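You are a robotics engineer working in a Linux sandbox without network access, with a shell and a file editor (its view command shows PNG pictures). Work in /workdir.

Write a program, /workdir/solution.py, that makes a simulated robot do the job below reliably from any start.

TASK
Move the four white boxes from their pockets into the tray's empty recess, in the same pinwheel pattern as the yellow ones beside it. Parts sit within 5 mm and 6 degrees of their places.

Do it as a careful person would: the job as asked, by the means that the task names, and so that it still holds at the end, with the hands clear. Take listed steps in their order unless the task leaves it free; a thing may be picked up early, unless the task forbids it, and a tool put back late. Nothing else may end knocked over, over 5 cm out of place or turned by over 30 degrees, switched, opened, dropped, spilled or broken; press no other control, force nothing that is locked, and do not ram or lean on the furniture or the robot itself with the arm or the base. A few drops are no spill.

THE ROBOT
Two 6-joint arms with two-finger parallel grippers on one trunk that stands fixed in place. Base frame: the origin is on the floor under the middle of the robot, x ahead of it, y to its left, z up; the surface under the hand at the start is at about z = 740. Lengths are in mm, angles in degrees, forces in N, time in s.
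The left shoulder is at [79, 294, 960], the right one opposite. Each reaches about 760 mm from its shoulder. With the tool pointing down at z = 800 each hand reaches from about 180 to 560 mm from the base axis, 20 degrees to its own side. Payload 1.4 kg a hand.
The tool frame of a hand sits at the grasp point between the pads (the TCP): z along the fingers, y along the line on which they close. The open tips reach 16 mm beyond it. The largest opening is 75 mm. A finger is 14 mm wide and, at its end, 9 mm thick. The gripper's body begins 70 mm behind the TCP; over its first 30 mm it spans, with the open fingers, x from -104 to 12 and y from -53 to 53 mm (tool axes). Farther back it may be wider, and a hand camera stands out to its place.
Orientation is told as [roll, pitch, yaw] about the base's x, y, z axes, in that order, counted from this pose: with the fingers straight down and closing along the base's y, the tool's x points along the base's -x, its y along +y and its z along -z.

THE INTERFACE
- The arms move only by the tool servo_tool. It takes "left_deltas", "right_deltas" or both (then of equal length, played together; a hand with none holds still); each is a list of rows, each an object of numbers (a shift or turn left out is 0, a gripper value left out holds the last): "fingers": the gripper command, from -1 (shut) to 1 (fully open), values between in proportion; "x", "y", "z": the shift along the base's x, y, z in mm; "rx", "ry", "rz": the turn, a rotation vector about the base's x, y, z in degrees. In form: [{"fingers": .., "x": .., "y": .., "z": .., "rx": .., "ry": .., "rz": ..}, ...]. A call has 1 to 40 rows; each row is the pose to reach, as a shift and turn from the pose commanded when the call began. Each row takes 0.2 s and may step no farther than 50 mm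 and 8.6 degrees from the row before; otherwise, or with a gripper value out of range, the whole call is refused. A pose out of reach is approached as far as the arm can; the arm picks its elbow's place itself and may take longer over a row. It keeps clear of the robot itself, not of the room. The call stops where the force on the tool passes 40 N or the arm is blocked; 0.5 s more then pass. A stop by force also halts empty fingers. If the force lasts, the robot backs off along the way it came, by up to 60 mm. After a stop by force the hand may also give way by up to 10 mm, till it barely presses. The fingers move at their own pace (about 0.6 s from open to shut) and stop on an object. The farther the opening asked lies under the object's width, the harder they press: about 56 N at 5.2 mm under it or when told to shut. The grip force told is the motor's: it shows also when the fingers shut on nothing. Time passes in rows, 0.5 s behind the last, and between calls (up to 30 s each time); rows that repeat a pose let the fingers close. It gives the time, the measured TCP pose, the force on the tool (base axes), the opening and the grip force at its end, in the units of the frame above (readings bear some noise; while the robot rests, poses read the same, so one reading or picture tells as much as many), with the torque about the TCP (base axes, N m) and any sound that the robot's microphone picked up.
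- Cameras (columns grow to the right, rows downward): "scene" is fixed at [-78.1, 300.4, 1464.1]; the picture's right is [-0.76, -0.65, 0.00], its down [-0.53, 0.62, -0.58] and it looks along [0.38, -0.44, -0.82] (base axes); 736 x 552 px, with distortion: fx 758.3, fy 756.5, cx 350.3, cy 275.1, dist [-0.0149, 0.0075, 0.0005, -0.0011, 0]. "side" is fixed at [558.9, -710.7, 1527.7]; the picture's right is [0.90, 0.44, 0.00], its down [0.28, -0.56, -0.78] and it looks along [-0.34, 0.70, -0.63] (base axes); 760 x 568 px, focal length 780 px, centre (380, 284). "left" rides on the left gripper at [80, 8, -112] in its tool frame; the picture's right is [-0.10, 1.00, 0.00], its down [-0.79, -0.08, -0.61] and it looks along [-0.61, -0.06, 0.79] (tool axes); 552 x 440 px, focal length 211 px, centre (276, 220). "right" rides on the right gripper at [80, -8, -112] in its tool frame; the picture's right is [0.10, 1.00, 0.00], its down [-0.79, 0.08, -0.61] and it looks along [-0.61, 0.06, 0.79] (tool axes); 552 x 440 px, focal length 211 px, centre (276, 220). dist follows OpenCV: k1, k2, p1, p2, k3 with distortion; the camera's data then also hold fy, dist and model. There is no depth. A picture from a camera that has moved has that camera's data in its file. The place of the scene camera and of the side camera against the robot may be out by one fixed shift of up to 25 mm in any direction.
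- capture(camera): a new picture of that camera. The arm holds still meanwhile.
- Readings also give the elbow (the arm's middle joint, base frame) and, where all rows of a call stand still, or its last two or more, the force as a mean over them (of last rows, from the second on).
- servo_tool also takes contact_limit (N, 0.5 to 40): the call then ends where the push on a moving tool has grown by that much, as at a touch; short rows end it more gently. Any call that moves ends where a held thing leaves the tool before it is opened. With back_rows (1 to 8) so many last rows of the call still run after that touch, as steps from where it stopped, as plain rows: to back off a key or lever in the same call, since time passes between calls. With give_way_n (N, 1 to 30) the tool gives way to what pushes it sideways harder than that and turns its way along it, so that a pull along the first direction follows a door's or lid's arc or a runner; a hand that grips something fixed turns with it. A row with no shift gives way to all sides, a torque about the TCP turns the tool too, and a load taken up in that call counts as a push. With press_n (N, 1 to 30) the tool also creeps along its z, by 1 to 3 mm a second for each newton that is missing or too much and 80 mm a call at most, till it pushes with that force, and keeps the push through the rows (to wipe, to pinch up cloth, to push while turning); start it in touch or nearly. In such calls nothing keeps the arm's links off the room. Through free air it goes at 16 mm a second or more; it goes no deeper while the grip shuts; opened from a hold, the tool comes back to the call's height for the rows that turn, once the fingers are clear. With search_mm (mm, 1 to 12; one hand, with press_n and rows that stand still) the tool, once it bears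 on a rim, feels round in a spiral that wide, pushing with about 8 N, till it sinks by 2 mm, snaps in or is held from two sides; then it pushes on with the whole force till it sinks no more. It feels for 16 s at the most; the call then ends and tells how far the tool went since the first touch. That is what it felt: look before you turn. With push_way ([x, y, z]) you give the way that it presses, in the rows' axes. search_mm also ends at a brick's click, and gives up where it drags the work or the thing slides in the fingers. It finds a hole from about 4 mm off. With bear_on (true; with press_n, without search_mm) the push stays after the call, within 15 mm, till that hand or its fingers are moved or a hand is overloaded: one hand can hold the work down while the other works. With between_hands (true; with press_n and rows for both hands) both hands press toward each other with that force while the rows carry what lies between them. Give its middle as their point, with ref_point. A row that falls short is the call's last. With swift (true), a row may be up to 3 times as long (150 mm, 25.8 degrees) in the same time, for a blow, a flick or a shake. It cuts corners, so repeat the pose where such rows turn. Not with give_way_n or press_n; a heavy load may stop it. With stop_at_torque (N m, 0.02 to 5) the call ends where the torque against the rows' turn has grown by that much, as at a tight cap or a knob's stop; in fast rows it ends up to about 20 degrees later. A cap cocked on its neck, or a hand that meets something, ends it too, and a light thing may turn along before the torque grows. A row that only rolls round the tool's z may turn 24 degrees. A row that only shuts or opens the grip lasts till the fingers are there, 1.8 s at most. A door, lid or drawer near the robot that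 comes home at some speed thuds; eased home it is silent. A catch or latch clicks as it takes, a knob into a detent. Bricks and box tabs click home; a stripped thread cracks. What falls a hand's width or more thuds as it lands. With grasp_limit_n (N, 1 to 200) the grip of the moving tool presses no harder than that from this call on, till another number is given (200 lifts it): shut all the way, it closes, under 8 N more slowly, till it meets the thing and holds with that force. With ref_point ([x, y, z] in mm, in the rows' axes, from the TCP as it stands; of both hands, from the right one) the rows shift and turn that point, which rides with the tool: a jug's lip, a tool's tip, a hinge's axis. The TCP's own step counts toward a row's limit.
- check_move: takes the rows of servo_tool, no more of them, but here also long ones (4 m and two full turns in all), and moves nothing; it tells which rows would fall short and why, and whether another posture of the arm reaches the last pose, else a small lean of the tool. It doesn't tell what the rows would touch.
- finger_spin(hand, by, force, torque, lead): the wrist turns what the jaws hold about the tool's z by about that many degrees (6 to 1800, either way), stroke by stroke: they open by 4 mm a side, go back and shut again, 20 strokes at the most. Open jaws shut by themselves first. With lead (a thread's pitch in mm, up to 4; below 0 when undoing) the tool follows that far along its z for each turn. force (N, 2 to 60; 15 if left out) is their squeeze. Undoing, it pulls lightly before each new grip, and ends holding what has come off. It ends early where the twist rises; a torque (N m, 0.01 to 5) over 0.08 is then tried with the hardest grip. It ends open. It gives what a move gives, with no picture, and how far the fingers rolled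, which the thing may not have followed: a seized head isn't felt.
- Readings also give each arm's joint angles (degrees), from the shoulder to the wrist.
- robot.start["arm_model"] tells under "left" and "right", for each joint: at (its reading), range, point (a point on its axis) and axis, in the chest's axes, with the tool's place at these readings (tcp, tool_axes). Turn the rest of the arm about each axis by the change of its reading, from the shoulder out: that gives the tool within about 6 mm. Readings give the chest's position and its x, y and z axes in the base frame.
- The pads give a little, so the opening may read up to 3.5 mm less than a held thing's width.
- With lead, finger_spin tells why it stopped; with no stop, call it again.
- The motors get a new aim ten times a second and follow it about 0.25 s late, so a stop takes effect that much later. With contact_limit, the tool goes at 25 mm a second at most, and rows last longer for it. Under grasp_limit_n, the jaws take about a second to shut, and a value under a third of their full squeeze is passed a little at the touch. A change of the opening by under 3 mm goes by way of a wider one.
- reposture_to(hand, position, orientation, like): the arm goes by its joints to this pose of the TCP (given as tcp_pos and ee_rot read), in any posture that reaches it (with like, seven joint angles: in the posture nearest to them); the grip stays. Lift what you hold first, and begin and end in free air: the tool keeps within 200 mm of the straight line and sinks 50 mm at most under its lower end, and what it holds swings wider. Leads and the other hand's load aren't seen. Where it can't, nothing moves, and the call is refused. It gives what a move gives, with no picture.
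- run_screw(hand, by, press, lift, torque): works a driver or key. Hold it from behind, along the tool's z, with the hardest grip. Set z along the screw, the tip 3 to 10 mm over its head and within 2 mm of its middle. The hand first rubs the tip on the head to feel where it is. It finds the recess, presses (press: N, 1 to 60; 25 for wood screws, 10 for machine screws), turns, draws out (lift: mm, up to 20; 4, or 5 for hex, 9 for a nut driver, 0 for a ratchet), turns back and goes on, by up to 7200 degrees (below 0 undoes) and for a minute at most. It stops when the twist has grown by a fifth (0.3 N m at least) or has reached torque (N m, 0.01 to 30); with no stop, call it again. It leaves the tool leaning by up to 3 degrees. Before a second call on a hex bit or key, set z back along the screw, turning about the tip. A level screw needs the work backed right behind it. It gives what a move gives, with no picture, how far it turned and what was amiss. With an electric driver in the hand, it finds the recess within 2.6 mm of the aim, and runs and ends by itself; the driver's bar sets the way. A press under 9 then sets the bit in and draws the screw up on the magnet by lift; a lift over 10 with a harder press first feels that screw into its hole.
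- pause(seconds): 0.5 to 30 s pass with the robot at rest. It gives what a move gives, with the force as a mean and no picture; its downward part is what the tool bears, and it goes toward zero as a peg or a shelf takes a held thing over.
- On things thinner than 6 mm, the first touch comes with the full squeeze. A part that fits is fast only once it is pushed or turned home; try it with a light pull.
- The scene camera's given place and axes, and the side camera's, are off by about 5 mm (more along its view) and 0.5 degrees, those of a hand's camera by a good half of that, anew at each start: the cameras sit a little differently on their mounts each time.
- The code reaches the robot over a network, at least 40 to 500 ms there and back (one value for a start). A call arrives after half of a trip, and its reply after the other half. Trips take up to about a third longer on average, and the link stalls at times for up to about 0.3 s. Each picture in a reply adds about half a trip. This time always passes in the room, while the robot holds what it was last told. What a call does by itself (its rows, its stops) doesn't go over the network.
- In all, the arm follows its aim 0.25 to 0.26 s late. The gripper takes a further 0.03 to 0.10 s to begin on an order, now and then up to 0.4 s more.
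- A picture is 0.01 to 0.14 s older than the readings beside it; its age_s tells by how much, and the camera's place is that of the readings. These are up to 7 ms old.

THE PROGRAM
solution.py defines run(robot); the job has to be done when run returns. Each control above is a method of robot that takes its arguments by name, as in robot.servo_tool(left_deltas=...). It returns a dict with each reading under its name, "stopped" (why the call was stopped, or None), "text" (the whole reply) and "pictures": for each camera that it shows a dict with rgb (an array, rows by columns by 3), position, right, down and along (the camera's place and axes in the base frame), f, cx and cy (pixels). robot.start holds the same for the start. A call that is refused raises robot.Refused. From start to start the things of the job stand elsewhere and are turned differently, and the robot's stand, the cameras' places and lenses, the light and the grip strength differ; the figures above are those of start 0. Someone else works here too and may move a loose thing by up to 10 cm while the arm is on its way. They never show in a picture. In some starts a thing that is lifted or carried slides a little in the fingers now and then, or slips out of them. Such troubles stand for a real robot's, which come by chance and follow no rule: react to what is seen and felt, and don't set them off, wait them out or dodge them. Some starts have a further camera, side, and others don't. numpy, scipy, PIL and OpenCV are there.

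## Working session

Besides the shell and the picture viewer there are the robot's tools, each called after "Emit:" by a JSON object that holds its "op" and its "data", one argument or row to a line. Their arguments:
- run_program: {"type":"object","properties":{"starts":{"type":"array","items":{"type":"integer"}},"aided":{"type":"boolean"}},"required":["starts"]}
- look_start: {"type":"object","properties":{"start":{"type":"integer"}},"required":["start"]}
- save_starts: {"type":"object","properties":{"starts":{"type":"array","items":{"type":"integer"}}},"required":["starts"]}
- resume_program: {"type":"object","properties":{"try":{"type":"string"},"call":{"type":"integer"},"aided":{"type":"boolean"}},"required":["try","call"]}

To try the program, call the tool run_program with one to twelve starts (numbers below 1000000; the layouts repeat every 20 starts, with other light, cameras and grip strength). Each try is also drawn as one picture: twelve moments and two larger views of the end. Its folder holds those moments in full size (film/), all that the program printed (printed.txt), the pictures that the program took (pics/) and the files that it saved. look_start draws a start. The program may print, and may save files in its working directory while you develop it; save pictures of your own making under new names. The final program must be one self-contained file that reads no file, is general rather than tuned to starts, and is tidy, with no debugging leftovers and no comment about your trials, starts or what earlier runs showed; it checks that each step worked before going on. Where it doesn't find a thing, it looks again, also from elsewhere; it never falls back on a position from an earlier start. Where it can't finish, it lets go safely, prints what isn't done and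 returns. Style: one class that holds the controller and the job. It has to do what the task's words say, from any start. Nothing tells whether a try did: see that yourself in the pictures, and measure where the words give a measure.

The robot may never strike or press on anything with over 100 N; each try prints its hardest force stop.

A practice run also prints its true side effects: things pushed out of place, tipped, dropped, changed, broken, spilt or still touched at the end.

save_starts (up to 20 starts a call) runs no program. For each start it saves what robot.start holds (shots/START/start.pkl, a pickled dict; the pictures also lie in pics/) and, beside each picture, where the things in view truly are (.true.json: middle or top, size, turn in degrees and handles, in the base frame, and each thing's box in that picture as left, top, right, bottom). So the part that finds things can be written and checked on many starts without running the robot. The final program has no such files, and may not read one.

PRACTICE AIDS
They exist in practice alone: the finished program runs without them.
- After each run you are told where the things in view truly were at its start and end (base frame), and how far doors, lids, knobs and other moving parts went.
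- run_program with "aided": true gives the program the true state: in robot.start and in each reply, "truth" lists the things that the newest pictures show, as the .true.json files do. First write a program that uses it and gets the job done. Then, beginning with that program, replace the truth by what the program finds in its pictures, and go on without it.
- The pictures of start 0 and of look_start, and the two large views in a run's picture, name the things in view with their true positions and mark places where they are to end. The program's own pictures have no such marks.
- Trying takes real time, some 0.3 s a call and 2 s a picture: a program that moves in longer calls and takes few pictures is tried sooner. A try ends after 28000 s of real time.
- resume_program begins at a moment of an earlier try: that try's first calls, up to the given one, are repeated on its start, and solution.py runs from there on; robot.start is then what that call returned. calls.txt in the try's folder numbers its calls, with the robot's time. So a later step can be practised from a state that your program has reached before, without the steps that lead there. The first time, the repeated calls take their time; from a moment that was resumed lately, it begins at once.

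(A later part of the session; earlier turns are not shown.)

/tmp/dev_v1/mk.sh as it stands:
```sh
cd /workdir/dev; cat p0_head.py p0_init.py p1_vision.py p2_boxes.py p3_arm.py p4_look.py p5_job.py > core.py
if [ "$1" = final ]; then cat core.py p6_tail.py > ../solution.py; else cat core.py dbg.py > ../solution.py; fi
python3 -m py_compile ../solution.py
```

```bash
cd /workdir/dev; head -8 /tmp/dev_v2/p0_init.py; (sed -n '1,/^class PinwheelPacker/p' /tmp/dev_v2/p0_init.py; cat p0_init.py) > /tmp/x && mv /tmp/x p0_init.py; sh mk.sh; export OMP_NUM_THREADS=1 OPENBLAS_NUM_THREADS=1; (python3 t5.py 0 1 2 3 4 5 6 7 8 9 > /tmp/a.txt & python3 t5.py 10 11 12 13 14 15 16 17 18 19 > /tmp/b.txt; wait); cat /tmp/a.txt /tmp/b.txt
```

```text
class PinwheelPacker:
    def __init__(self, robot):
        self.robot = robot
        self.state = dict(robot.start)
        self.arms = {hand: self.arm_model(hand) for hand in HANDS}
        self.hand = None
        self.tray = shift(400, 0, TABLE_Z)
        self.slots = []
== 0 [377. 110. 740.]
  left   box [ -80. -198.] -26 w56 lean 15 yaw -116->-0 cost 0.0 5.2s
  left   box [-72. -52.] 0 w56 lean 15 yaw -90->-90 cost 0.0 3.4s
  left   box [-72.   0.] 0 w56 lean 15 yaw -90->-0 cost 0.0 2.1s
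  left   box [-72.  52.] 0 w28 lean -0 yaw -0->-0 cost 5.5 1.0s
== 1 [377.  10. 740.]
  right  box [-116. -191.] 153 w56 lean 10 yaw 63->-0 cost 0.3 4.2s
  right  box [-72. -52.] 0 w56 lean 15 yaw 90->90 cost 0.0 3.1s
  right  box [-72.  52.] 0 w56 lean 15 yaw 90->-0 cost 0.0 2.1s
  right  box [-72.   0.] 0 w28 lean -0 yaw -0->-0 cost 5.0 0.9s
== 2 [377.  60. 740.]
  left   box [-72.   0.] 0 w56 lean 15 yaw -90->-0 cost 0.0 3.7s
  left   box [-158.  -24.] 93 w56 lean -10 yaw 3->-90 cost 4.0 2.5s
  left   box [-72.  52.] 0 w56 lean 15 yaw -90->-0 cost 0.0 1.9s
  left   box [ -99. -208.] -116 w28 lean 20 yaw -116->-0 cost 1.6 0.9s
== 3 [427.  10. 740.]
  right  box [ -72. -104.] 0 w28 lean 15 yaw 0->90 cost 0.0 4.2s
  right  box [-72. -52.] 0 w56 lean 15 yaw 90->90 cost 0.0 3.1s
  right  box [-72.   0.] 0 w56 lean 20 yaw 90->-0 cost 0.3 2.0s
  right  box [-72.  52.] 0 w28 lean 20 yaw -0->-0 cost 1.6 1.0s
== 4 [477. -40. 740.]
  right  box [ -72. -104.] 0 w28 lean 15 yaw 0->90 cost 0.0 3.9s
  right  box [-72. -52.] 0 w56 lean 20 yaw 90->90 cost 0.5 2.8s
  right  box [-72.   0.] 0 w56 lean 25 yaw 90->-0 cost 0.6 2.1s
  right  box [-72.  52.] 0 w28 lean 20 yaw -0->-0 cost 1.6 0.8s
== 5 [477. -40. 740.]
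  right  box [-121. -169.] 138 w56 lean 15 yaw 48->-0 cost 0.0 3.9s
  right  box [-72. -52.] 0 w56 lean 20 yaw 90->90 cost 0.5 2.9s
  right  box [-72.   0.] 0 w56 lean 25 yaw 90->-0 cost 0.6 1.9s
  right  box [-72.  52.] 0 w28 lean 20 yaw -0->-0 cost 1.6 0.8s
== 6 [527. -40. 740.]
  right  box [-143.  -81.] -91 w56 lean 20 yaw -1->-0 cost 0.3 3.6s
  right  box [-72. -52.] 0 w28 lean 30 yaw 0->0 cost 2.6 3.0s
  right  box [-72.  52.] 0 w56 lean 35 yaw 90->-0 cost 1.3 1.8s
  right  box [-72.   0.] 0 w28 lean 25 yaw -0->-0 cost 2.0 0.9s
== 7 [377. -40. 740.]
  right  box [-120. -203.] 150 w56 lean 5 yaw 60->-0 cost 0.8 3.8s
  right  box [-140.    5.] 86 w56 lean -10 yaw -4->90 cost 1.8 2.7s
  right  box [-72. -52.] 0 w56 lean 15 yaw 90->-0 cost 0.0 1.8s
  right  box [-72.  52.] 0 w28 lean -0 yaw -0->-0 cost 5.0 0.9s
== 8 [377. -40. 740.]
  right  box [ -72. -104.] 0 w56 lean 15 yaw 90->-0 cost 0.0 4.2s
  right  box [-147.   23.] 78 w56 lean -10 yaw -12->90 cost 1.8 2.8s
  right  box [-72. -52.] 0 w56 lean 15 yaw 90->-0 cost 0.0 1.9s
  right  box [-72.  52.] 0 w28 lean -0 yaw -0->-0 cost 5.0 0.9s
== 9 [377. -90. 740.]
  right  box [-150. -101.] -123 w28 lean -15 yaw 57->90 cost 2.1 3.0s
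  right  box [-150.   81.] 84 w56 lean -10 yaw -6->90 cost 1.6 2.3s
  right  box [-72. -52.] 0 w56 lean 15 yaw 90->-0 cost 0.0 1.6s
  right  box [-72.   0.] 0 w28 lean -0 yaw -0->-0 cost 5.0 0.7s
== 10 [427. -90. 740.]
  right  box [ -72. -104.] 0 w28 lean 15 yaw 0->90 cost 0.0 4.7s
  right  box [-72. -52.] 0 w56 lean 15 yaw 90->90 cost 0.0 3.2s
  right  box [-72.   0.] 0 w56 lean 15 yaw 90->-0 cost 0.0 1.9s
  right  box [-72.  52.] 0 w28 lean 20 yaw -0->-0 cost 1.6 1.0s
== 11 [427. 110. 740.]
  left   box [ -72. -104.] 0 w56 lean 15 yaw -90->-0 cost 0.0 4.6s
  left   box [-150.  -16.] -95 w56 lean -5 yaw -5->-90 cost 1.9 3.4s
  left   box [-72.   0.] 0 w56 lean 15 yaw -90->-0 cost 0.1 2.4s
  left   box [-72.  52.] 0 w28 lean 20 yaw -0->-0 cost 1.6 1.1s
== 12 [477. 110. 740.]
  left   box [-148. -128.] -96 w56 lean 20 yaw -6->-0 cost 0.4 3.9s
  left   box [-146.  -45.] -111 w56 lean 20 yaw -21->-90 cost 1.2 3.1s
  left   box [-72.   0.] 0 w56 lean 30 yaw -90->-0 cost 0.9 2.2s
  left   box [-72.  52.] 0 w28 lean 25 yaw -0->-0 cost 2.2 1.1s
== 13 [477. -40. 740.]
  right  box [-72. -52.] 0 w28 lean 15 yaw 0->90 cost 0.0 4.2s
  right  box [-72.   0.] 0 w56 lean 20 yaw 90->90 cost 0.5 2.8s
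  right  box [-72.  52.] 0 w56 lean 25 yaw 90->-0 cost 0.6 1.8s
  right  box [ -41. -207.] 61 w28 lean 20 yaw 61->-0 cost 1.6 0.9s
== 14 [377.  10. 740.]
  right  box [ -72. -104.] 0 w56 lean 15 yaw 90->-0 cost 0.0 4.0s
  right  box [-72. -52.] 0 w56 lean 15 yaw 90->90 cost 0.0 2.8s
  right  box [-72.  52.] 0 w56 lean 15 yaw 90->-0 cost 0.0 1.8s
  right  box [-72.   0.] 0 w28 lean -0 yaw -0->-0 cost 5.0 0.7s
== 15 [427. 110. 740.]
  left   box [ -72. -104.] 0 w56 lean 15 yaw -90->-0 cost 0.0 3.8s
  left   box [-72. -52.] 0 w56 lean 15 yaw -90->-90 cost 0.0 2.6s
  left   box [-72.   0.] 0 w56 lean 15 yaw -90->-0 cost 0.1 1.7s
  left   box [-72.  52.] 0 w28 lean 20 yaw -0->-0 cost 1.6 0.9s
== 16 [427. 110. 740.]
  left   box [-126. -186.] 142 w56 lean 15 yaw -128->-0 cost 0.0 3.6s
  left   box [-72.   0.] 0 w56 lean 15 yaw -90->-90 cost 0.0 2.8s
  left   box [-72.  52.] 0 w56 lean 15 yaw -90->-0 cost 0.1 1.6s
  left   box [-154. -111.] -81 w28 lean 20 yaw -81->-0 cost 1.9 0.9s
== 17 [377.  60. 740.]
  left   box [ -72. -104.] 0 w56 lean 15 yaw -90->-0 cost 0.0 5.1s
  left   box [-72. -52.] 0 w56 lean 15 yaw -90->-90 cost 0.0 3.3s
  left   box [-72.  52.] 0 w56 lean 15 yaw -90->-0 cost 0.0 2.4s
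  right  box [-72.   0.] 0 w28 lean -0 yaw -0->-0 cost 5.8 1.2s
== 18 [477. -40. 740.]
  right  box [-142.  -74.] 87 w56 lean 15 yaw -3->-0 cost 1.6 4.1s
  right  box [-72.   0.] 0 w56 lean 20 yaw 90->90 cost 0.5 2.7s
  right  box [-72.  52.] 0 w56 lean 25 yaw 90->-0 cost 0.6 1.5s
  right  box [-150. -154.] 64 w28 lean 20 yaw 64->-0 cost 1.6 0.7s
== 19 [477. -40. 740.]
  right  box [-156.  -63.] 102 w56 lean 15 yaw 12->-0 cost 0.0 3.3s
  right  box [-150.   52.] -76 w56 lean 15 yaw 14->90 cost 0.6 2.0s
  right  box [ -72. -104.] 0 w56 lean 25 yaw 90->-0 cost 0.6 1.2s
  right  box [-72.  52.] 0 w28 lean 20 yaw -0->-0 cost 1.6 0.6s
```

Emit:
{"op": "run_program", "data": {
  "starts": [1,2,3,6,7,9],
  "aided": true
}}

```text
start 1: the program ran to its end; ended at 507 s after 298 calls; force stops 0; side effects: pl tray was pushed out of place; picture: runs/008_start1/film.png
truly, at the start (base frame, mm): pallet box middle [305.0, 62.0, 758.0], turned -90.0 degrees; pallet box middle [305.0, 10.0, 758.0], turned -90.0 degrees; pallet box middle [305.0, -42.0, 758.0], turned -90.0 degrees; pallet box middle [261.0, -181.0, 751.0], turned 63.0 degrees; pallet box middle [418.0, 103.0, 758.0], turned 90.0 degrees; pallet box middle [403.0, 60.0, 758.0], turned -180.0 degrees; steel roller middle [305.0, -258.0, 757.0], turned -90.0 degrees; pallet tray middle [377.0, 10.0, 767.0], turned -90.0 degrees; pallet box middle [461.0, 88.0, 758.0], turned 0.0 degrees; pallet box middle [446.0, 45.0, 758.0], turned -90.0 degrees; steel roller middle [305.0, -306.0, 757.0], turned -90.0 degrees; steel roller middle [429.0, -258.0, 757.0], turned -90.0 degrees; steel roller middle [429.0, -306.0, 757.0], turned -90.0 degrees; brake roller middle [305.0, -354.0, 757.0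], turned -90.0 degrees; brake roller middle [429.0, -354.0, 757.0], turned -90.0 degrees; steel roller middle [305.0, -402.0, 757.0], turned -90.0 degrees
truly, at the end (base frame, mm): pallet box middle [317.0, -64.0, 761.0], turned -105.0 degrees; pallet box middle [313.0, 5.0, 758.0], turned -107.0 degrees; pallet box middle [276.0, -28.0, 765.0], turned 163.0 degrees; pallet box middle [328.0, -30.0, 758.0], turned -107.0 degrees; brake roller middle [305.0, -354.0, 757.0], turned -90.0 degrees; steel roller middle [305.0, -306.0, 757.0], turned -90.0 degrees; steel roller middle [305.0, -402.0, 757.0], turned -90.0 degrees; steel roller middle [305.0, -258.0, 757.0], turned -90.0 degrees; brake roller middle [429.0, -354.0, 757.0], turned -90.0 degrees; steel roller middle [429.0, -306.0, 757.0], turned -90.0 degrees; steel roller middle [429.0, -258.0, 757.0], turned -90.0 degrees; pallet box middle [352.0, 126.0, 758.0], turned 73.0 degrees; pallet box middle [325.0, 89.0, 758.0], turned 163.0 degrees; pallet box middle [388.0, 99.0, 758.0], turned -17.0 degrees; pallet box middle [362.0, 63.0, 758.0], turned -107.0 degrees; pallet tray middle [285.0, 50.0, 767.0], turned -107.0 degrees
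Setback: the box does not go into its place
Setback: the fingers did not get down beside the box
Setback: no way to take a box to the next slot
Setback: no way to take a box to the next slot
Setback: no way to take a box to the next slot
Setback: no way to take a box to the next slot
Setback: no way to take a box to the next slot
Setback: no way to take a box to the next slot
Setback: no way to take a box to the next slot
Setback: no way to take a box to the next slot
Setback: no way to take a box to the next slot
Setback: no way to take a box to the next slot
Setback: no way to take a box to the next slot
Setback: no way to take a box to the next slot
Not done: 1 of the four places in the recess are not seen to be filled.

start 2: the program ran to its end; ended at 344 s after 188 calls; force stops 0; side effects: none; picture: runs/008_start2/film.png
truly, at the start (base frame, mm): pallet box middle [305.0, 112.0, 758.0], turned -90.0 degrees; pallet box middle [305.0, 60.0, 758.0], turned -90.0 degrees; pallet box middle [219.0, 36.0, 751.0], turned 3.0 degrees; pallet box middle [278.0, -148.0, 751.0], turned 154.0 degrees; pallet box middle [403.0, 110.0, 758.0], turned 180.0 degrees; pallet box middle [418.0, 153.0, 758.0], turned 90.0 degrees; steel roller middle [305.0, -208.0, 757.0], turned -90.0 degrees; pallet tray middle [377.0, 60.0, 767.0], turned -90.0 degrees; pallet box middle [446.0, 95.0, 758.0], turned -90.0 degrees; pallet box middle [461.0, 138.0, 758.0], turned 0.0 degrees; steel roller middle [305.0, -256.0, 757.0], turned -90.0 degrees; steel roller middle [429.0, -208.0, 757.0], turned -90.0 degrees; brake roller middle [305.0, -304.0, 757.0], turned -90.0 degrees; steel roller middle [429.0, -256.0, 757.0], turned -90.0 degrees; steel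 roller middle [305.0, -352.0, 757.0], turned -90.0 degrees; brake roller middle [429.0, -304.0, 757.0], turned -90.0 degrees
truly, at the end (base frame, mm): pallet box middle [459.0, 11.0, 758.0], turned 0.0 degrees; pallet box middle [402.0, -20.0, 758.0], turned 0.0 degrees; pallet box middle [447.0, -31.0, 758.0], turned -90.0 degrees; pallet box middle [416.0, 22.0, 758.0], turned -90.0 degrees; steel roller middle [305.0, -352.0, 757.0], turned -90.0 degrees; brake roller middle [305.0, -304.0, 757.0], turned -90.0 degrees; steel roller middle [305.0, -256.0, 757.0], turned -90.0 degrees; steel roller middle [305.0, -208.0, 757.0], turned -90.0 degrees; brake roller middle [429.0, -304.0, 757.0], turned -90.0 degrees; steel roller middle [429.0, -256.0, 757.0], turned -90.0 degrees; steel roller middle [429.0, -208.0, 757.0], turned -90.0 degrees; pallet box middle [418.0, 153.0, 758.0], turned 90.0 degrees; pallet box middle [404.0, 110.0, 758.0], turned -180.0 degrees; pallet box middle [461.0, 138.0, 758.0], turned 0.0 degrees; pallet box middle [446.0, 95.0, 758.0], turned -90.0 degrees; pallet tray middle [377.0, 60.0, 767.0], turned -90.0 degrees
Setback: the box is not where it was
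Done: the four white boxes sit in the recess.

start 3: the program ran to its end; ended at 275 s after 167 calls; force stops 0; side effects: none; picture: runs/008_start3/film.png
truly, at the start (base frame, mm): pallet box middle [355.0, 62.0, 758.0], turned -90.0 degrees; pallet box middle [355.0, 10.0, 758.0], turned -90.0 degrees; pallet box middle [355.0, -42.0, 758.0], turned -90.0 degrees; pallet box middle [355.0, -94.0, 758.0], turned -90.0 degrees; pallet box middle [453.0, 60.0, 758.0], turned -180.0 degrees; pallet box middle [468.0, 103.0, 758.0], turned 90.0 degrees; pallet tray middle [427.0, 10.0, 767.0], turned -90.0 degrees; pallet box middle [496.0, 45.0, 758.0], turned -90.0 degrees; pallet box middle [511.0, 88.0, 758.0], turned 0.0 degrees; steel roller middle [355.0, -258.0, 757.0], turned -90.0 degrees; steel roller middle [355.0, -306.0, 757.0], turned -90.0 degrees; steel roller middle [479.0, -258.0, 757.0], turned -90.0 degrees; brake roller middle [355.0, -354.0, 757.0], turned -90.0 degrees; steel roller middle [479.0, -306.0, 757.0], turned -90.0 degrees; steel roller middle [355.0, -402.0, 757.0], turned -90.0 degrees; brake roller middle [479.0, -354.0, 757.0], turned -90.0 degrees
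truly, at the end (base frame, mm): pallet box middle [496.0, -82.0, 758.0], turned -90.0 degrees; pallet box middle [510.0, -40.0, 758.0], turned 180.0 degrees; pallet box middle [466.0, -26.0, 758.0], turned -90.0 degrees; pallet box middle [452.0, -69.0, 758.0], turned 0.0 degrees; brake roller middle [355.0, -354.0, 757.0], turned -90.0 degrees; steel roller middle [355.0, -306.0, 757.0], turned -90.0 degrees; steel roller middle [355.0, -402.0, 757.0], turned -90.0 degrees; steel roller middle [355.0, -258.0, 757.0], turned -90.0 degrees; brake roller middle [479.0, -354.0, 757.0], turned -90.0 degrees; steel roller middle [479.0, -306.0, 757.0], turned -90.0 degrees; steel roller middle [479.0, -258.0, 757.0], turned -90.0 degrees; pallet box middle [468.0, 103.0, 758.0], turned 90.0 degrees; pallet box middle [453.0, 60.0, 758.0], turned 180.0 degrees; pallet box middle [511.0, 88.0, 758.0], turned 0.0 degrees; pallet box middle [496.0, 45.0, 758.0], turned -90.0 degrees; pallet tray middle [427.0, 10.0, 767.0], turned -90.0 degrees
Done: the four white boxes sit in the recess.

start 6: the program ran to its end; ended at 272 s after 177 calls; force stops 0; side effects: none; picture: runs/008_start6/film.png
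truly, at the start (base frame, mm): pallet box middle [455.0, 12.0, 758.0], turned -90.0 degrees; pallet box middle [455.0, -40.0, 758.0], turned -90.0 degrees; pallet box middle [455.0, -92.0, 758.0], turned -90.0 degrees; pallet box middle [384.0, -121.0, 751.0], turned 179.0 degrees; steel roller middle [455.0, -308.0, 757.0], turned -90.0 degrees; steel roller middle [455.0, -356.0, 757.0], turned -90.0 degrees; brake roller middle [455.0, -404.0, 757.0], turned -90.0 degrees; pallet box middle [553.0, 10.0, 758.0], turned -180.0 degrees; pallet box middle [568.0, 53.0, 758.0], turned 90.0 degrees; pallet tray middle [527.0, -40.0, 767.0], turned -90.0 degrees; steel roller middle [579.0, -308.0, 757.0], turned -90.0 degrees; steel roller middle [455.0, -452.0, 757.0], turned -90.0 degrees; steel roller middle [579.0, -356.0, 757.0], turned -90.0 degrees; pallet box middle [596.0, -5.0, 758.0], turned -90.0 degrees; pallet box middle [611.0, 38.0, 758.0], turned 0.0 degrees; brake roller middle [579.0, -404.0, 757.0], turned -90.0 degrees
truly, at the end (base frame, mm): pallet box middle [596.0, -130.0, 758.0], turned -90.0 degrees; pallet box middle [566.0, -77.0, 758.0], turned -90.0 degrees; pallet box middle [552.0, -119.0, 758.0], turned 180.0 degrees; pallet box middle [610.0, -88.0, 758.0], turned 180.0 degrees; steel roller middle [455.0, -356.0, 757.0], turned -90.0 degrees; steel roller middle [455.0, -308.0, 757.0], turned -90.0 degrees; brake roller middle [455.0, -404.0, 757.0], turned -90.0 degrees; steel roller middle [455.0, -452.0, 757.0], turned -90.0 degrees; steel roller middle [579.0, -356.0, 757.0], turned -90.0 degrees; steel roller middle [579.0, -308.0, 757.0], turned -90.0 degrees; brake roller middle [579.0, -404.0, 757.0], turned -90.0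 degrees
Done: the four white boxes sit in the recess.

start 7: the program ran to its end; ended at 239 s after 127 calls; force stops 0; side effects: none; picture: runs/008_start7/film.png
truly, at the start (base frame, mm): pallet box middle [305.0, 12.0, 758.0], turned -90.0 degrees; pallet box middle [237.0, -35.0, 751.0], turned -4.0 degrees; pallet box middle [305.0, -92.0, 758.0], turned -90.0 degrees; pallet box middle [257.0, -243.0, 751.0], turned 60.0 degrees; steel roller middle [305.0, -308.0, 757.0], turned -90.0 degrees; pallet box middle [403.0, 10.0, 758.0], turned 180.0 degrees; pallet tray middle [377.0, -40.0, 767.0], turned -90.0 degrees; steel roller middle [429.0, -308.0, 757.0], turned -90.0 degrees; pallet box middle [418.0, 53.0, 758.0], turned 90.0 degrees; steel roller middle [305.0, -356.0, 757.0], turned -90.0 degrees; pallet box middle [446.0, -5.0, 758.0], turned -90.0 degrees; steel roller middle [429.0, -356.0, 757.0], turned -90.0 degrees; pallet box middle [461.0, 38.0, 758.0], turned 0.0 degrees; brake roller middle [305.0, -404.0, 757.0], turned -90.0 degrees; brake roller middle [429.0, -404.0, 757.0], turned -90.0 degrees; steel roller middle [305.0, -452.0, 757.0], turned -90.0 degrees
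truly, at the end (base frame, mm): pallet box middle [445.0, -132.0, 758.0], turned -89.0 degrees; pallet box middle [416.0, -77.0, 758.0], turned 90.0 degrees; pallet box middle [460.0, -88.0, 758.0], turned -180.0 degrees; pallet box middle [402.0, -119.0, 758.0], turned 0.0 degrees; steel roller middle [305.0, -356.0, 757.0], turned -90.0 degrees; steel roller middle [305.0, -308.0, 757.0], turned -90.0 degrees; brake roller middle [305.0, -404.0, 757.0], turned -90.0 degrees; steel roller middle [305.0, -452.0, 757.0], turned -90.0 degrees; steel roller middle [429.0, -356.0, 757.0], turned -90.0 degrees; steel roller middle [429.0, -308.0, 757.0], turned -90.0 degrees; brake roller middle [429.0, -404.0, 757.0], turned -90.0 degrees; pallet tray middle [377.0, -40.0, 767.0], turned -90.0 degrees; pallet box middle [418.0, 53.0, 758.0], turned 90.0 degrees; pallet box middle [403.0, 10.0, 758.0], turned -180.0 degrees; pallet box middle [446.0, -5.0, 758.0], turned -90.0 degrees; pallet box middle [461.0, 38.0, 758.0], turned 0.0 degrees
Done: the four white boxes sit in the recess.

start 9: the program ran to its end; ended at 246 s after 146 calls; force stops 0; side effects: none; picture: runs/008_start9/film.png
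truly, at the start (base frame, mm): pallet box middle [227.0, -9.0, 751.0], turned -6.0 degrees; pallet box middle [305.0, -90.0, 758.0], turned -90.0 degrees; pallet box middle [305.0, -142.0, 758.0], turned -90.0 degrees; pallet box middle [227.0, -191.0, 751.0], turned 147.0 degrees; pallet box middle [403.0, -40.0, 758.0], turned -180.0 degrees; pallet box middle [418.0, 3.0, 758.0], turned 90.0 degrees; steel roller middle [305.0, -358.0, 757.0], turned -90.0 degrees; pallet tray middle [377.0, -90.0, 767.0], turned -90.0 degrees; pallet box middle [446.0, -55.0, 758.0], turned -90.0 degrees; steel roller middle [305.0, -406.0, 757.0], turned -90.0 degrees; pallet box middle [461.0, -12.0, 758.0], turned 0.0 degrees; steel roller middle [429.0, -358.0, 757.0], turned -90.0 degrees; brake roller middle [305.0, -454.0, 757.0], turned -90.0 degrees; steel roller middle [429.0, -406.0, 757.0], turned -90.0 degrees; steel roller middle [305.0, -502.0, 757.0], turned -90.0 degrees; brake roller middle [429.0, -454.0, 757.0], turned -90.0 degrees
truly, at the end (base frame, mm): pallet box middle [416.0, -127.0, 758.0], turned 90.0 degrees; pallet box middle [445.0, -180.0, 758.0], turned -91.0 degrees; pallet box middle [459.0, -138.0, 758.0], turned -180.0 degrees; pallet box middle [402.0, -169.0, 758.0], turned -180.0 degrees; steel roller middle [305.0, -358.0, 757.0], turned -90.0 degrees; steel roller middle [305.0, -406.0, 757.0], turned -90.0 degrees; brake roller middle [305.0, -454.0, 757.0], turned -90.0 degrees; steel roller middle [305.0, -502.0, 757.0], turned -90.0 degrees; steel roller middle [429.0, -358.0, 757.0], turned -90.0 degrees; steel roller middle [429.0, -406.0, 757.0], turned -90.0 degrees; brake roller middle [429.0, -454.0, 757.0], turned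 -90.0 degrees; pallet tray middle [377.0, -90.0, 767.0], turned -90.0 degrees; pallet box middle [403.0, -40.0, 758.0], turned -180.0 degrees; pallet box middle [446.0, -55.0, 758.0], turned -90.0 degrees; pallet box middle [418.0, 3.0, 758.0], turned 90.0 degrees; door lever middle [722.0, 311.0, 1021.0], turned to -0.0 degrees (shut 0.0, open 40.0)
truly, parts that move: door lever turns from 0 (shut) to 40 (open) degrees: -0 at the start, -0 to -0 on the way, -0 at the end
Done: the four white boxes sit in the recess.
```

```bash
cd /workdir/runs/008_start1; grep -n -E "PLAN|plan|SETBACK|FOLLOW|PLACE|RELEASE|SET_" trace.txt | head -40; awk '$1>=118 && $1<=165' trace.txt | grep -v " look" | cut -c1-210
```

```text
9:  3 PLAN
10:  3 plan right box [-71.4 -51.7 18.0 -0.1 -0.2 0.3] slot [ 26.2 -78.5 18.0 0.0 0.0 90.0] grip [ 0.0 4.2 15.3 0.0 -15.0 -90.0] 56.0 0.0 4.3s
34: 18 PLACE
53: 30 RELEASE
59: 33 PLAN
60: 33 plan right box [-71.6 0.8 18.1 0.0 -0.3 0.1] slot [ 40.8 -35.5 18.0 0.0 0.0 0.0] grip [ -0.0 -4.2 15.3 0.0 -15.0 90.0] 56.0 0.0 2.4s
83: 47 PLACE
102: 59 RELEASE
109: 62 PLAN
110: 62 plan right box [-116.3 -192.4 11.2 0.1 0.2 152.6] slot [ 83.8 -50.0 18.0 0.0 0.0 -90.0] grip [ -0.0 -4.2 15.0 0.0 -10.0 90.0] 56.0 0.4 1.9s
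127: 72 PLACE
173:102 RELEASE
182:106 PLAN
183:106 plan right box [-71.5 53.1 18.1 0.1 -0.2 0.2] slot [ 69.2 -93.0 18.0 0.0 0.0 180.0] grip [ 19.3 -0.0 14.0 0.0 0.0 180.0] 28.0 5.0 0.9s
201:117 PLACE
218:129 FOLLOW_TRAY
231:137 FOLLOW_TRAY
250:149 FOLLOW_TRAY
343:209 SETBACK the box does not go into its place
345:209 SET_ASIDE
346:209 SET_DOWN
362:219 RELEASE
372:223 PLAN
373:223 plan right box [-20.6 11.2 22.0 0.3 0.6 -88.8] slot [ 69.2 -93.0 18.0 0.0 0.0 180.0] grip [ 18.5 -0.0 15.3 0.0 -15.0 180.0] 28.0 1.7 1.0s
390:233 PLACE
433:261 RELEASE
443:265 PLAN
444:265 plan right box [ 59.0 -98.2 23.9 -0.7 -1.4 -176.3] STAGE [ -16.0 -105.0 23.0 0.0 0.0 90.0] grip [ -4.2 0.0 15.3 0.0 -15.0 0.0] 28.0 17.1 2.7s
469:280 SETBACK the fingers did not get down beside the box
475:282 PLAN
476:282 SETBACK no way to take a box to the next slot
482:284 PLAN
483:284 SETBACK no way to take a box to the next slot
489:286 PLAN
490:286 SETBACK no way to take a box to the next slot
496:288 PLAN
497:288 SETBACK no way to take a box to the next slot
502:289 PLAN
503:289 SETBACK no way to take a box to the next slot
508:290 PLAN
118 mv r 13 [ 150.1 -151.9 28.3 0.5 0.9 0.3] -> [ 52.7 -96.6 83.2 1.0 2.4 -0.1] F [-1.4 0.9 1.5] op 26.6  t 188.6
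119 held [ 61.8 -87.5 72.8 -2.8 -2.2 180.0] 0.52 29 [0.0 0.0 0.0 0.0 0.0 0.0] strain [ 4.0 -3.4 -12.1] true [ 56 -86 57] -91.0 41
120 mv r 7 [ 15.1 -13.8 -25.5 -2.8 -2.1 0.1] -> [ 53.8 -92.5 82.7 2.4 2.3 0.9] F [-1.9 -0.2 8.8] op 26.6  t 194.1
121 held [ 71.2 -90.7 70.9 -2.7 -0.8 -179.1] 0.52 29 [0.0 0.0 0.0 0.0 0.0 0.0] strain [ 9.1 -12.6 -33.9] true [ 66 -90 55] -90.0 39
122 mv r 6 [ 5.9 -10.2 -23.2 -2.7 -0.8 -0.9] -> [ 54.6 -93.7 81.5 2.4 2.2 0.8] F [-4.5 1.2 16.2] op 26.6  t 197.6
123 held [ 66.1 -92.7 64.6 -2.7 13.0 -179.9] 0.55 31 [ -6.4 -0.3 -5.2 0.1 -13.6 -0.6] strain [ 13.2 -20.6 -54.6] true [ 67 -91 55] -90.0 39
124 mv r 5 [ 15.7 -8.2 -14.3 -2.7 13.0 -0.4] -> [124.4 -97.1 65.2 1.7 2.3 -0.9] F [-0.9 -0.7 13.3] op 26.5  t 200.7
125 held [146.3 -96.5 46.6 -1.8 -17.9 179.6] 1.00 39 [ 3.5 0.6 -5.5 0.3 17.1 0.6] strain [-41.5 -24.8 -51.4] true [ 120 -110 23] -91.0 22
126 mv r 14 [-73.6 -4.6 -9.2 -1.9 -17.9 0.7] -> [ 66.4 -106.7 34.6 -2.5 -16.0 -2.8] F [5.8 0.5 7.9] op 26.5  t 207.5
127 held [ 101.8 -111.6 25.8 1.8 19.0 176.0] 0.76 31 [-0.1 -0.0 -7.8 -0.0 0.0 0.0] strain [-57.0 -20.2 -30.0] true [ 112 -106 26] -94.0 4
128 mv r 7 [-18.8 7.7 25.5 2.6 18.9 4.3] -> [ 68.3 -108.6 53.0 -1.0 -2.2 1.3] F [ 5.3 -0.6 4.1] op 26.5  t 212.4
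129 FOLLOW_TRAY
129 held [ 112.8 -104.1 25.8 3.0 -11.6 -174.6] 0.97 39 [ 1.6 -0.2 -9.2 -1.7 15.8 -0.8] strain [-63.9 -13.5 -17.9] true [ 81 -111 25] -88.0 14
130 mv r 8 [-38.7 6.9 14.6 2.6 -11.7 -5.7] -> [ 37.3 -113.1 48.5 -1.5 -9.5 0.3] F [ 6.8 -1.9 -1.0] op 26.5  t 219.9
131 held [ 59.9 -113.7 31.5 1.5 -4.8 179.9] 0.94 33 [ 1.9 -0.3 -8.0 -0.0 15.8 -0.4] strain [-48.6 -2.1 -5.4] true [ 29 -118 26] -94.0 7
132 mv r 5 [ 6.9 21.8 -3.4 1.1 -4.9 -0.0] -> [ 34.1 -112.0 49.4 -4.9 -12.4 0.7] F [ 5.9 -5.7 0.2] op 26.5  t 225.0
133 held [ 57.1 -113.7 34.1 4.8 -2.2 179.4] 0.85 29 [ 1.8 -0.9 -7.4 0.1 16.2 -1.4] strain [ 8.2 21.2 -4.3] true [ 26 -119 29] -94.0 6
134 mv r 3 [ 8.4 -2.2 -4.9 4.6 -2.7 0.5] -> [ 34.9 -114.7 45.1 -1.6 -13.9 1.1] F [ 3.4 -5.7 3.5] op 26.5  t 229.2
135 held [ 52.9 -115.3 27.7 1.7 18.5 -178.8] 0.82 28 [ -3.3 -0.5 -10.0 0.0 -3.0 0.1] strain [16.0 22.5 -4.9] true [ 25 -120 24] -93.0 3
136 mv r 5 [19.7 -2.0 4.8 3.1 18.3 -1.0] -> [ 43.4 -113.5 51.2 2.3 6.1 0.1] F [ 1.3 -4.8 4.6] op 26.5  t 233.7
137 FOLLOW_TRAY
137 held [ 108.4 -103.1 23.5 -2.3 -7.8 -172.2] 0.95 38 [ -0.4 0.5 -13.7 -0.3 2.6 0.1] strain [27.3 20.9 -6.2] true [ 28 -115 28] -94.0 23
138 mv r 9 [-43.3 13.0 -2.1 -3.4 -7.4 -7.6] -> [ 78.8 -105.8 47.1 -0.5 -6.7 -1.4] F [ 7.5 -7.6 4.0] op 26.5  t 241.0
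139 held [ 103.0 -109.9 26.8 1.0 -7.3 178.1] 1.00 39 [ 1.5 -0.3 -7.6 0.5 16.3 -0.2] strain [-4.9 23.6 -3.7] true [ 21 -120 25] -103.0 9
140 mv r 8 [-37.1 7.3 -2.9 -0.8 -7.4 1.9] -> [ 30.6 -95.4 42.5 1.7 -12.7 0.1] F [ 5.0 -3.7 2.2] op 26.5  t 244.6
141 held [ 51.9 -95.2 38.0 -1.7 13.7 -180.0] 1.00 8 [ 0.1 -0.1 3.3 -0.0 0.5 0.0] strain [ 7.8 9.3 -4.9] true [-23 -96 23] -101.0 4
142 mv r 3 [ 0.0 0.0 10.9 0.0 0.0 -0.0] -> [ 15.7 -96.7 46.5 1.1 -10.1 1.4] F [ 4.6 -1.5 -1.2] op 26.5  t 248.0
143 held [ 38.2 -96.0 30.3 -1.1 -4.8 -178.3] 0.90 35 [ 1.7 0.0 -7.4 -0.5 16.5 0.3] strain [22.7 10.6 2.0] true [-39 -92 26] -99.0 6
144 mv r 6 [25.6 -4.8 -2.3 -2.0 -4.5 -1.7] -> [ 18.4 -98.5 45.0 0.1 -9.9 1.4] F [-0.2 -1.2 0.7] op 26.5  t 253.9
145 held [ 41.3 -98.2 28.1 -0.1 -4.1 -178.5] 0.85 33 [ 2.1 -0.1 -8.0 -0.4 15.6 0.1] strain [46.1 13.4 1.2] true [-39 -94 25] -99.0 7
146 mv r 5 [22.7 -4.4 -1.7 -0.9 -4.0 -1.5] -> [ 36.9 -95.0 43.8 0.5 -13.1 0.3] F [-0.1 -0.5 0.5] op 26.5  t 259.6
147 held [ 57.7 -94.8 26.3 -0.5 12.6 -179.7] 0.76 16 [-0.4 0.1 -9.8 -0.0 2.0 0.0] strain [50.7 10.5 0.8] true [-21 -92 24] -100.0 4
148 mv r 4 [11.9 -2.4 4.1 2.3 12.4 -0.3] -> [ 51.2 -94.1 49.3 0.8 -1.4 -0.9] F [-0.4 0.0 -0.4] op 26.5  t 264.0
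149 FOLLOW_TRAY
149 held [ 119.2 -98.4 25.9 -1.6 -14.3 -173.7] 1.00 39 [ 0.9 0.1 -7.8 -1.7 16.5 0.5] strain [48.5 9.9 -0.6] true [-10 -93 28] -101.0 15
150 mv r 11 [-53.0 21.3 -5.5 -5.5 -13.3 -6.0] -> [ 66.5 -96.5 43.8 -0.8 -19.5 -1.3] F [ 4.5 -2.9 0.5] op 26.5  t 271.9
151 held [ 95.8 -102.9 26.7 1.8 23.0 178.5] 0.70 37 [ 2.7 -0.1 -11.9 -0.0 -1.3 -0.0] strain [24.3 8.2 -4.3] true [-31 -90 31] -109.0 5
152 mv r 5 [-20.0 5.4 8.3 9.6 21.0 1.9] -> [ 45.8 -98.4 49.8 2.1 2.2 -0.3] F [ 1.3 -0.4 2.8] op 26.5  t 276.0
153 held [ 63.0 -94.6 23.8 -2.3 2.5 179.4] 0.84 27 [ 0.2 0.5 -15.7 -0.0 -3.1 -0.0] strain [28.9 3.4 -2.1] true [-44 -41 20] -98.0 4
154 mv r 3 [ 5.4 3.7 1.0 -1.4 3.1 0.5] -> [ 41.2 -94.2 54.3 0.1 7.1 0.2] F [ 1.0 -1.5 2.2] op 26.5  t 278.8
155 held [ 55.5 -93.8 40.5 -0.2 9.7 -179.8] 0.85 33 [ -2.6 -0.2 -0.5 0.1 -15.3 -0.0] strain [35.9 7.4 -3.0] true [-44 -41 20] -99.0 3
156 mv r 3 [ 0.0 0.0 9.0 -0.0 -0.0 -0.0] -> [ 33.6 -96.3 60.1 -0.4 9.2 0.2] F [-0.4 -0.4 -0.2] op 26.5  t 281.2
157 held [ 49.7 -96.9 37.0 0.3 -21.9 -179.9] 0.95 37 [ 0.3 -0.4 -8.0 -0.1 13.5 -0.1] strain [43.1 10.1 1.5] true [-44 -41 20] -99.0 4
158 mv r 5 [ 17.5 -11.3 0.1 -6.9 -20.8 -0.2] -> [ 47.5 -102.3 60.4 -2.0 -10.6 1.9] F [ 0.3 0.6 -0.2] op 26.5  t 283.8
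159 held [ 72.6 -103.1 39.2 1.9 -2.8 -178.3] 0.92 36 [ 2.9 -0.1 -8.3 -0.5 15.5 -0.5] strain [48.7 11.0 1.6] true [-55 -82 40] -105.0 5
160 mv r 3 [ 4.4 0.1 4.6 0.9 -3.2 -1.7] -> [ 52.6 -102.8 59.9 -0.3 -14.1 0.1] F [ 0.1 0.1 -0.3] op 26.5  t 286.1
161 held [ 76.6 -102.9 43.6 0.4 -0.0 -180.0] 0.93 37 [ 2.9 0.2 -7.9 -0.0 15.7 -0.1] strain [48.8 12.0 2.2] true [-51 -83 45] -107.0 2
162 mv r 4 [ 1.1 0.7 -14.6 0.4 -0.2 -0.0] -> [ 54.0 -99.3 47.7 0.5 -14.5 -0.2] F [-0.1 -0.4 0.0] op 26.5  t 288.9
163 held [ 70.8 -98.5 32.1 -0.4 18.4 -179.9] 0.82 31 [-4.8 0.1 -8.3 -0.0 -2.4 -0.0] strain [-0.9 -2.6 -3.5] true [-48 -80 34] -107.0 2
164 mv r 4 [ 3.7 8.2 2.3 5.7 17.5 -0.1] -> [ 54.3 -91.6 48.4 0.9 3.5 -0.9] F [-1.3 0.0 -0.5] op 26.5  t 291.5
165 held [ 70.3 -90.3 30.2 -1.0 0.4 179.1] 0.78 21 [ 0.2 0.0 -8.1 -0.0 -2.3 -0.0] strain [-0.2 -0.6 -2.1] true [-52 -69 31] -108.0 20
```

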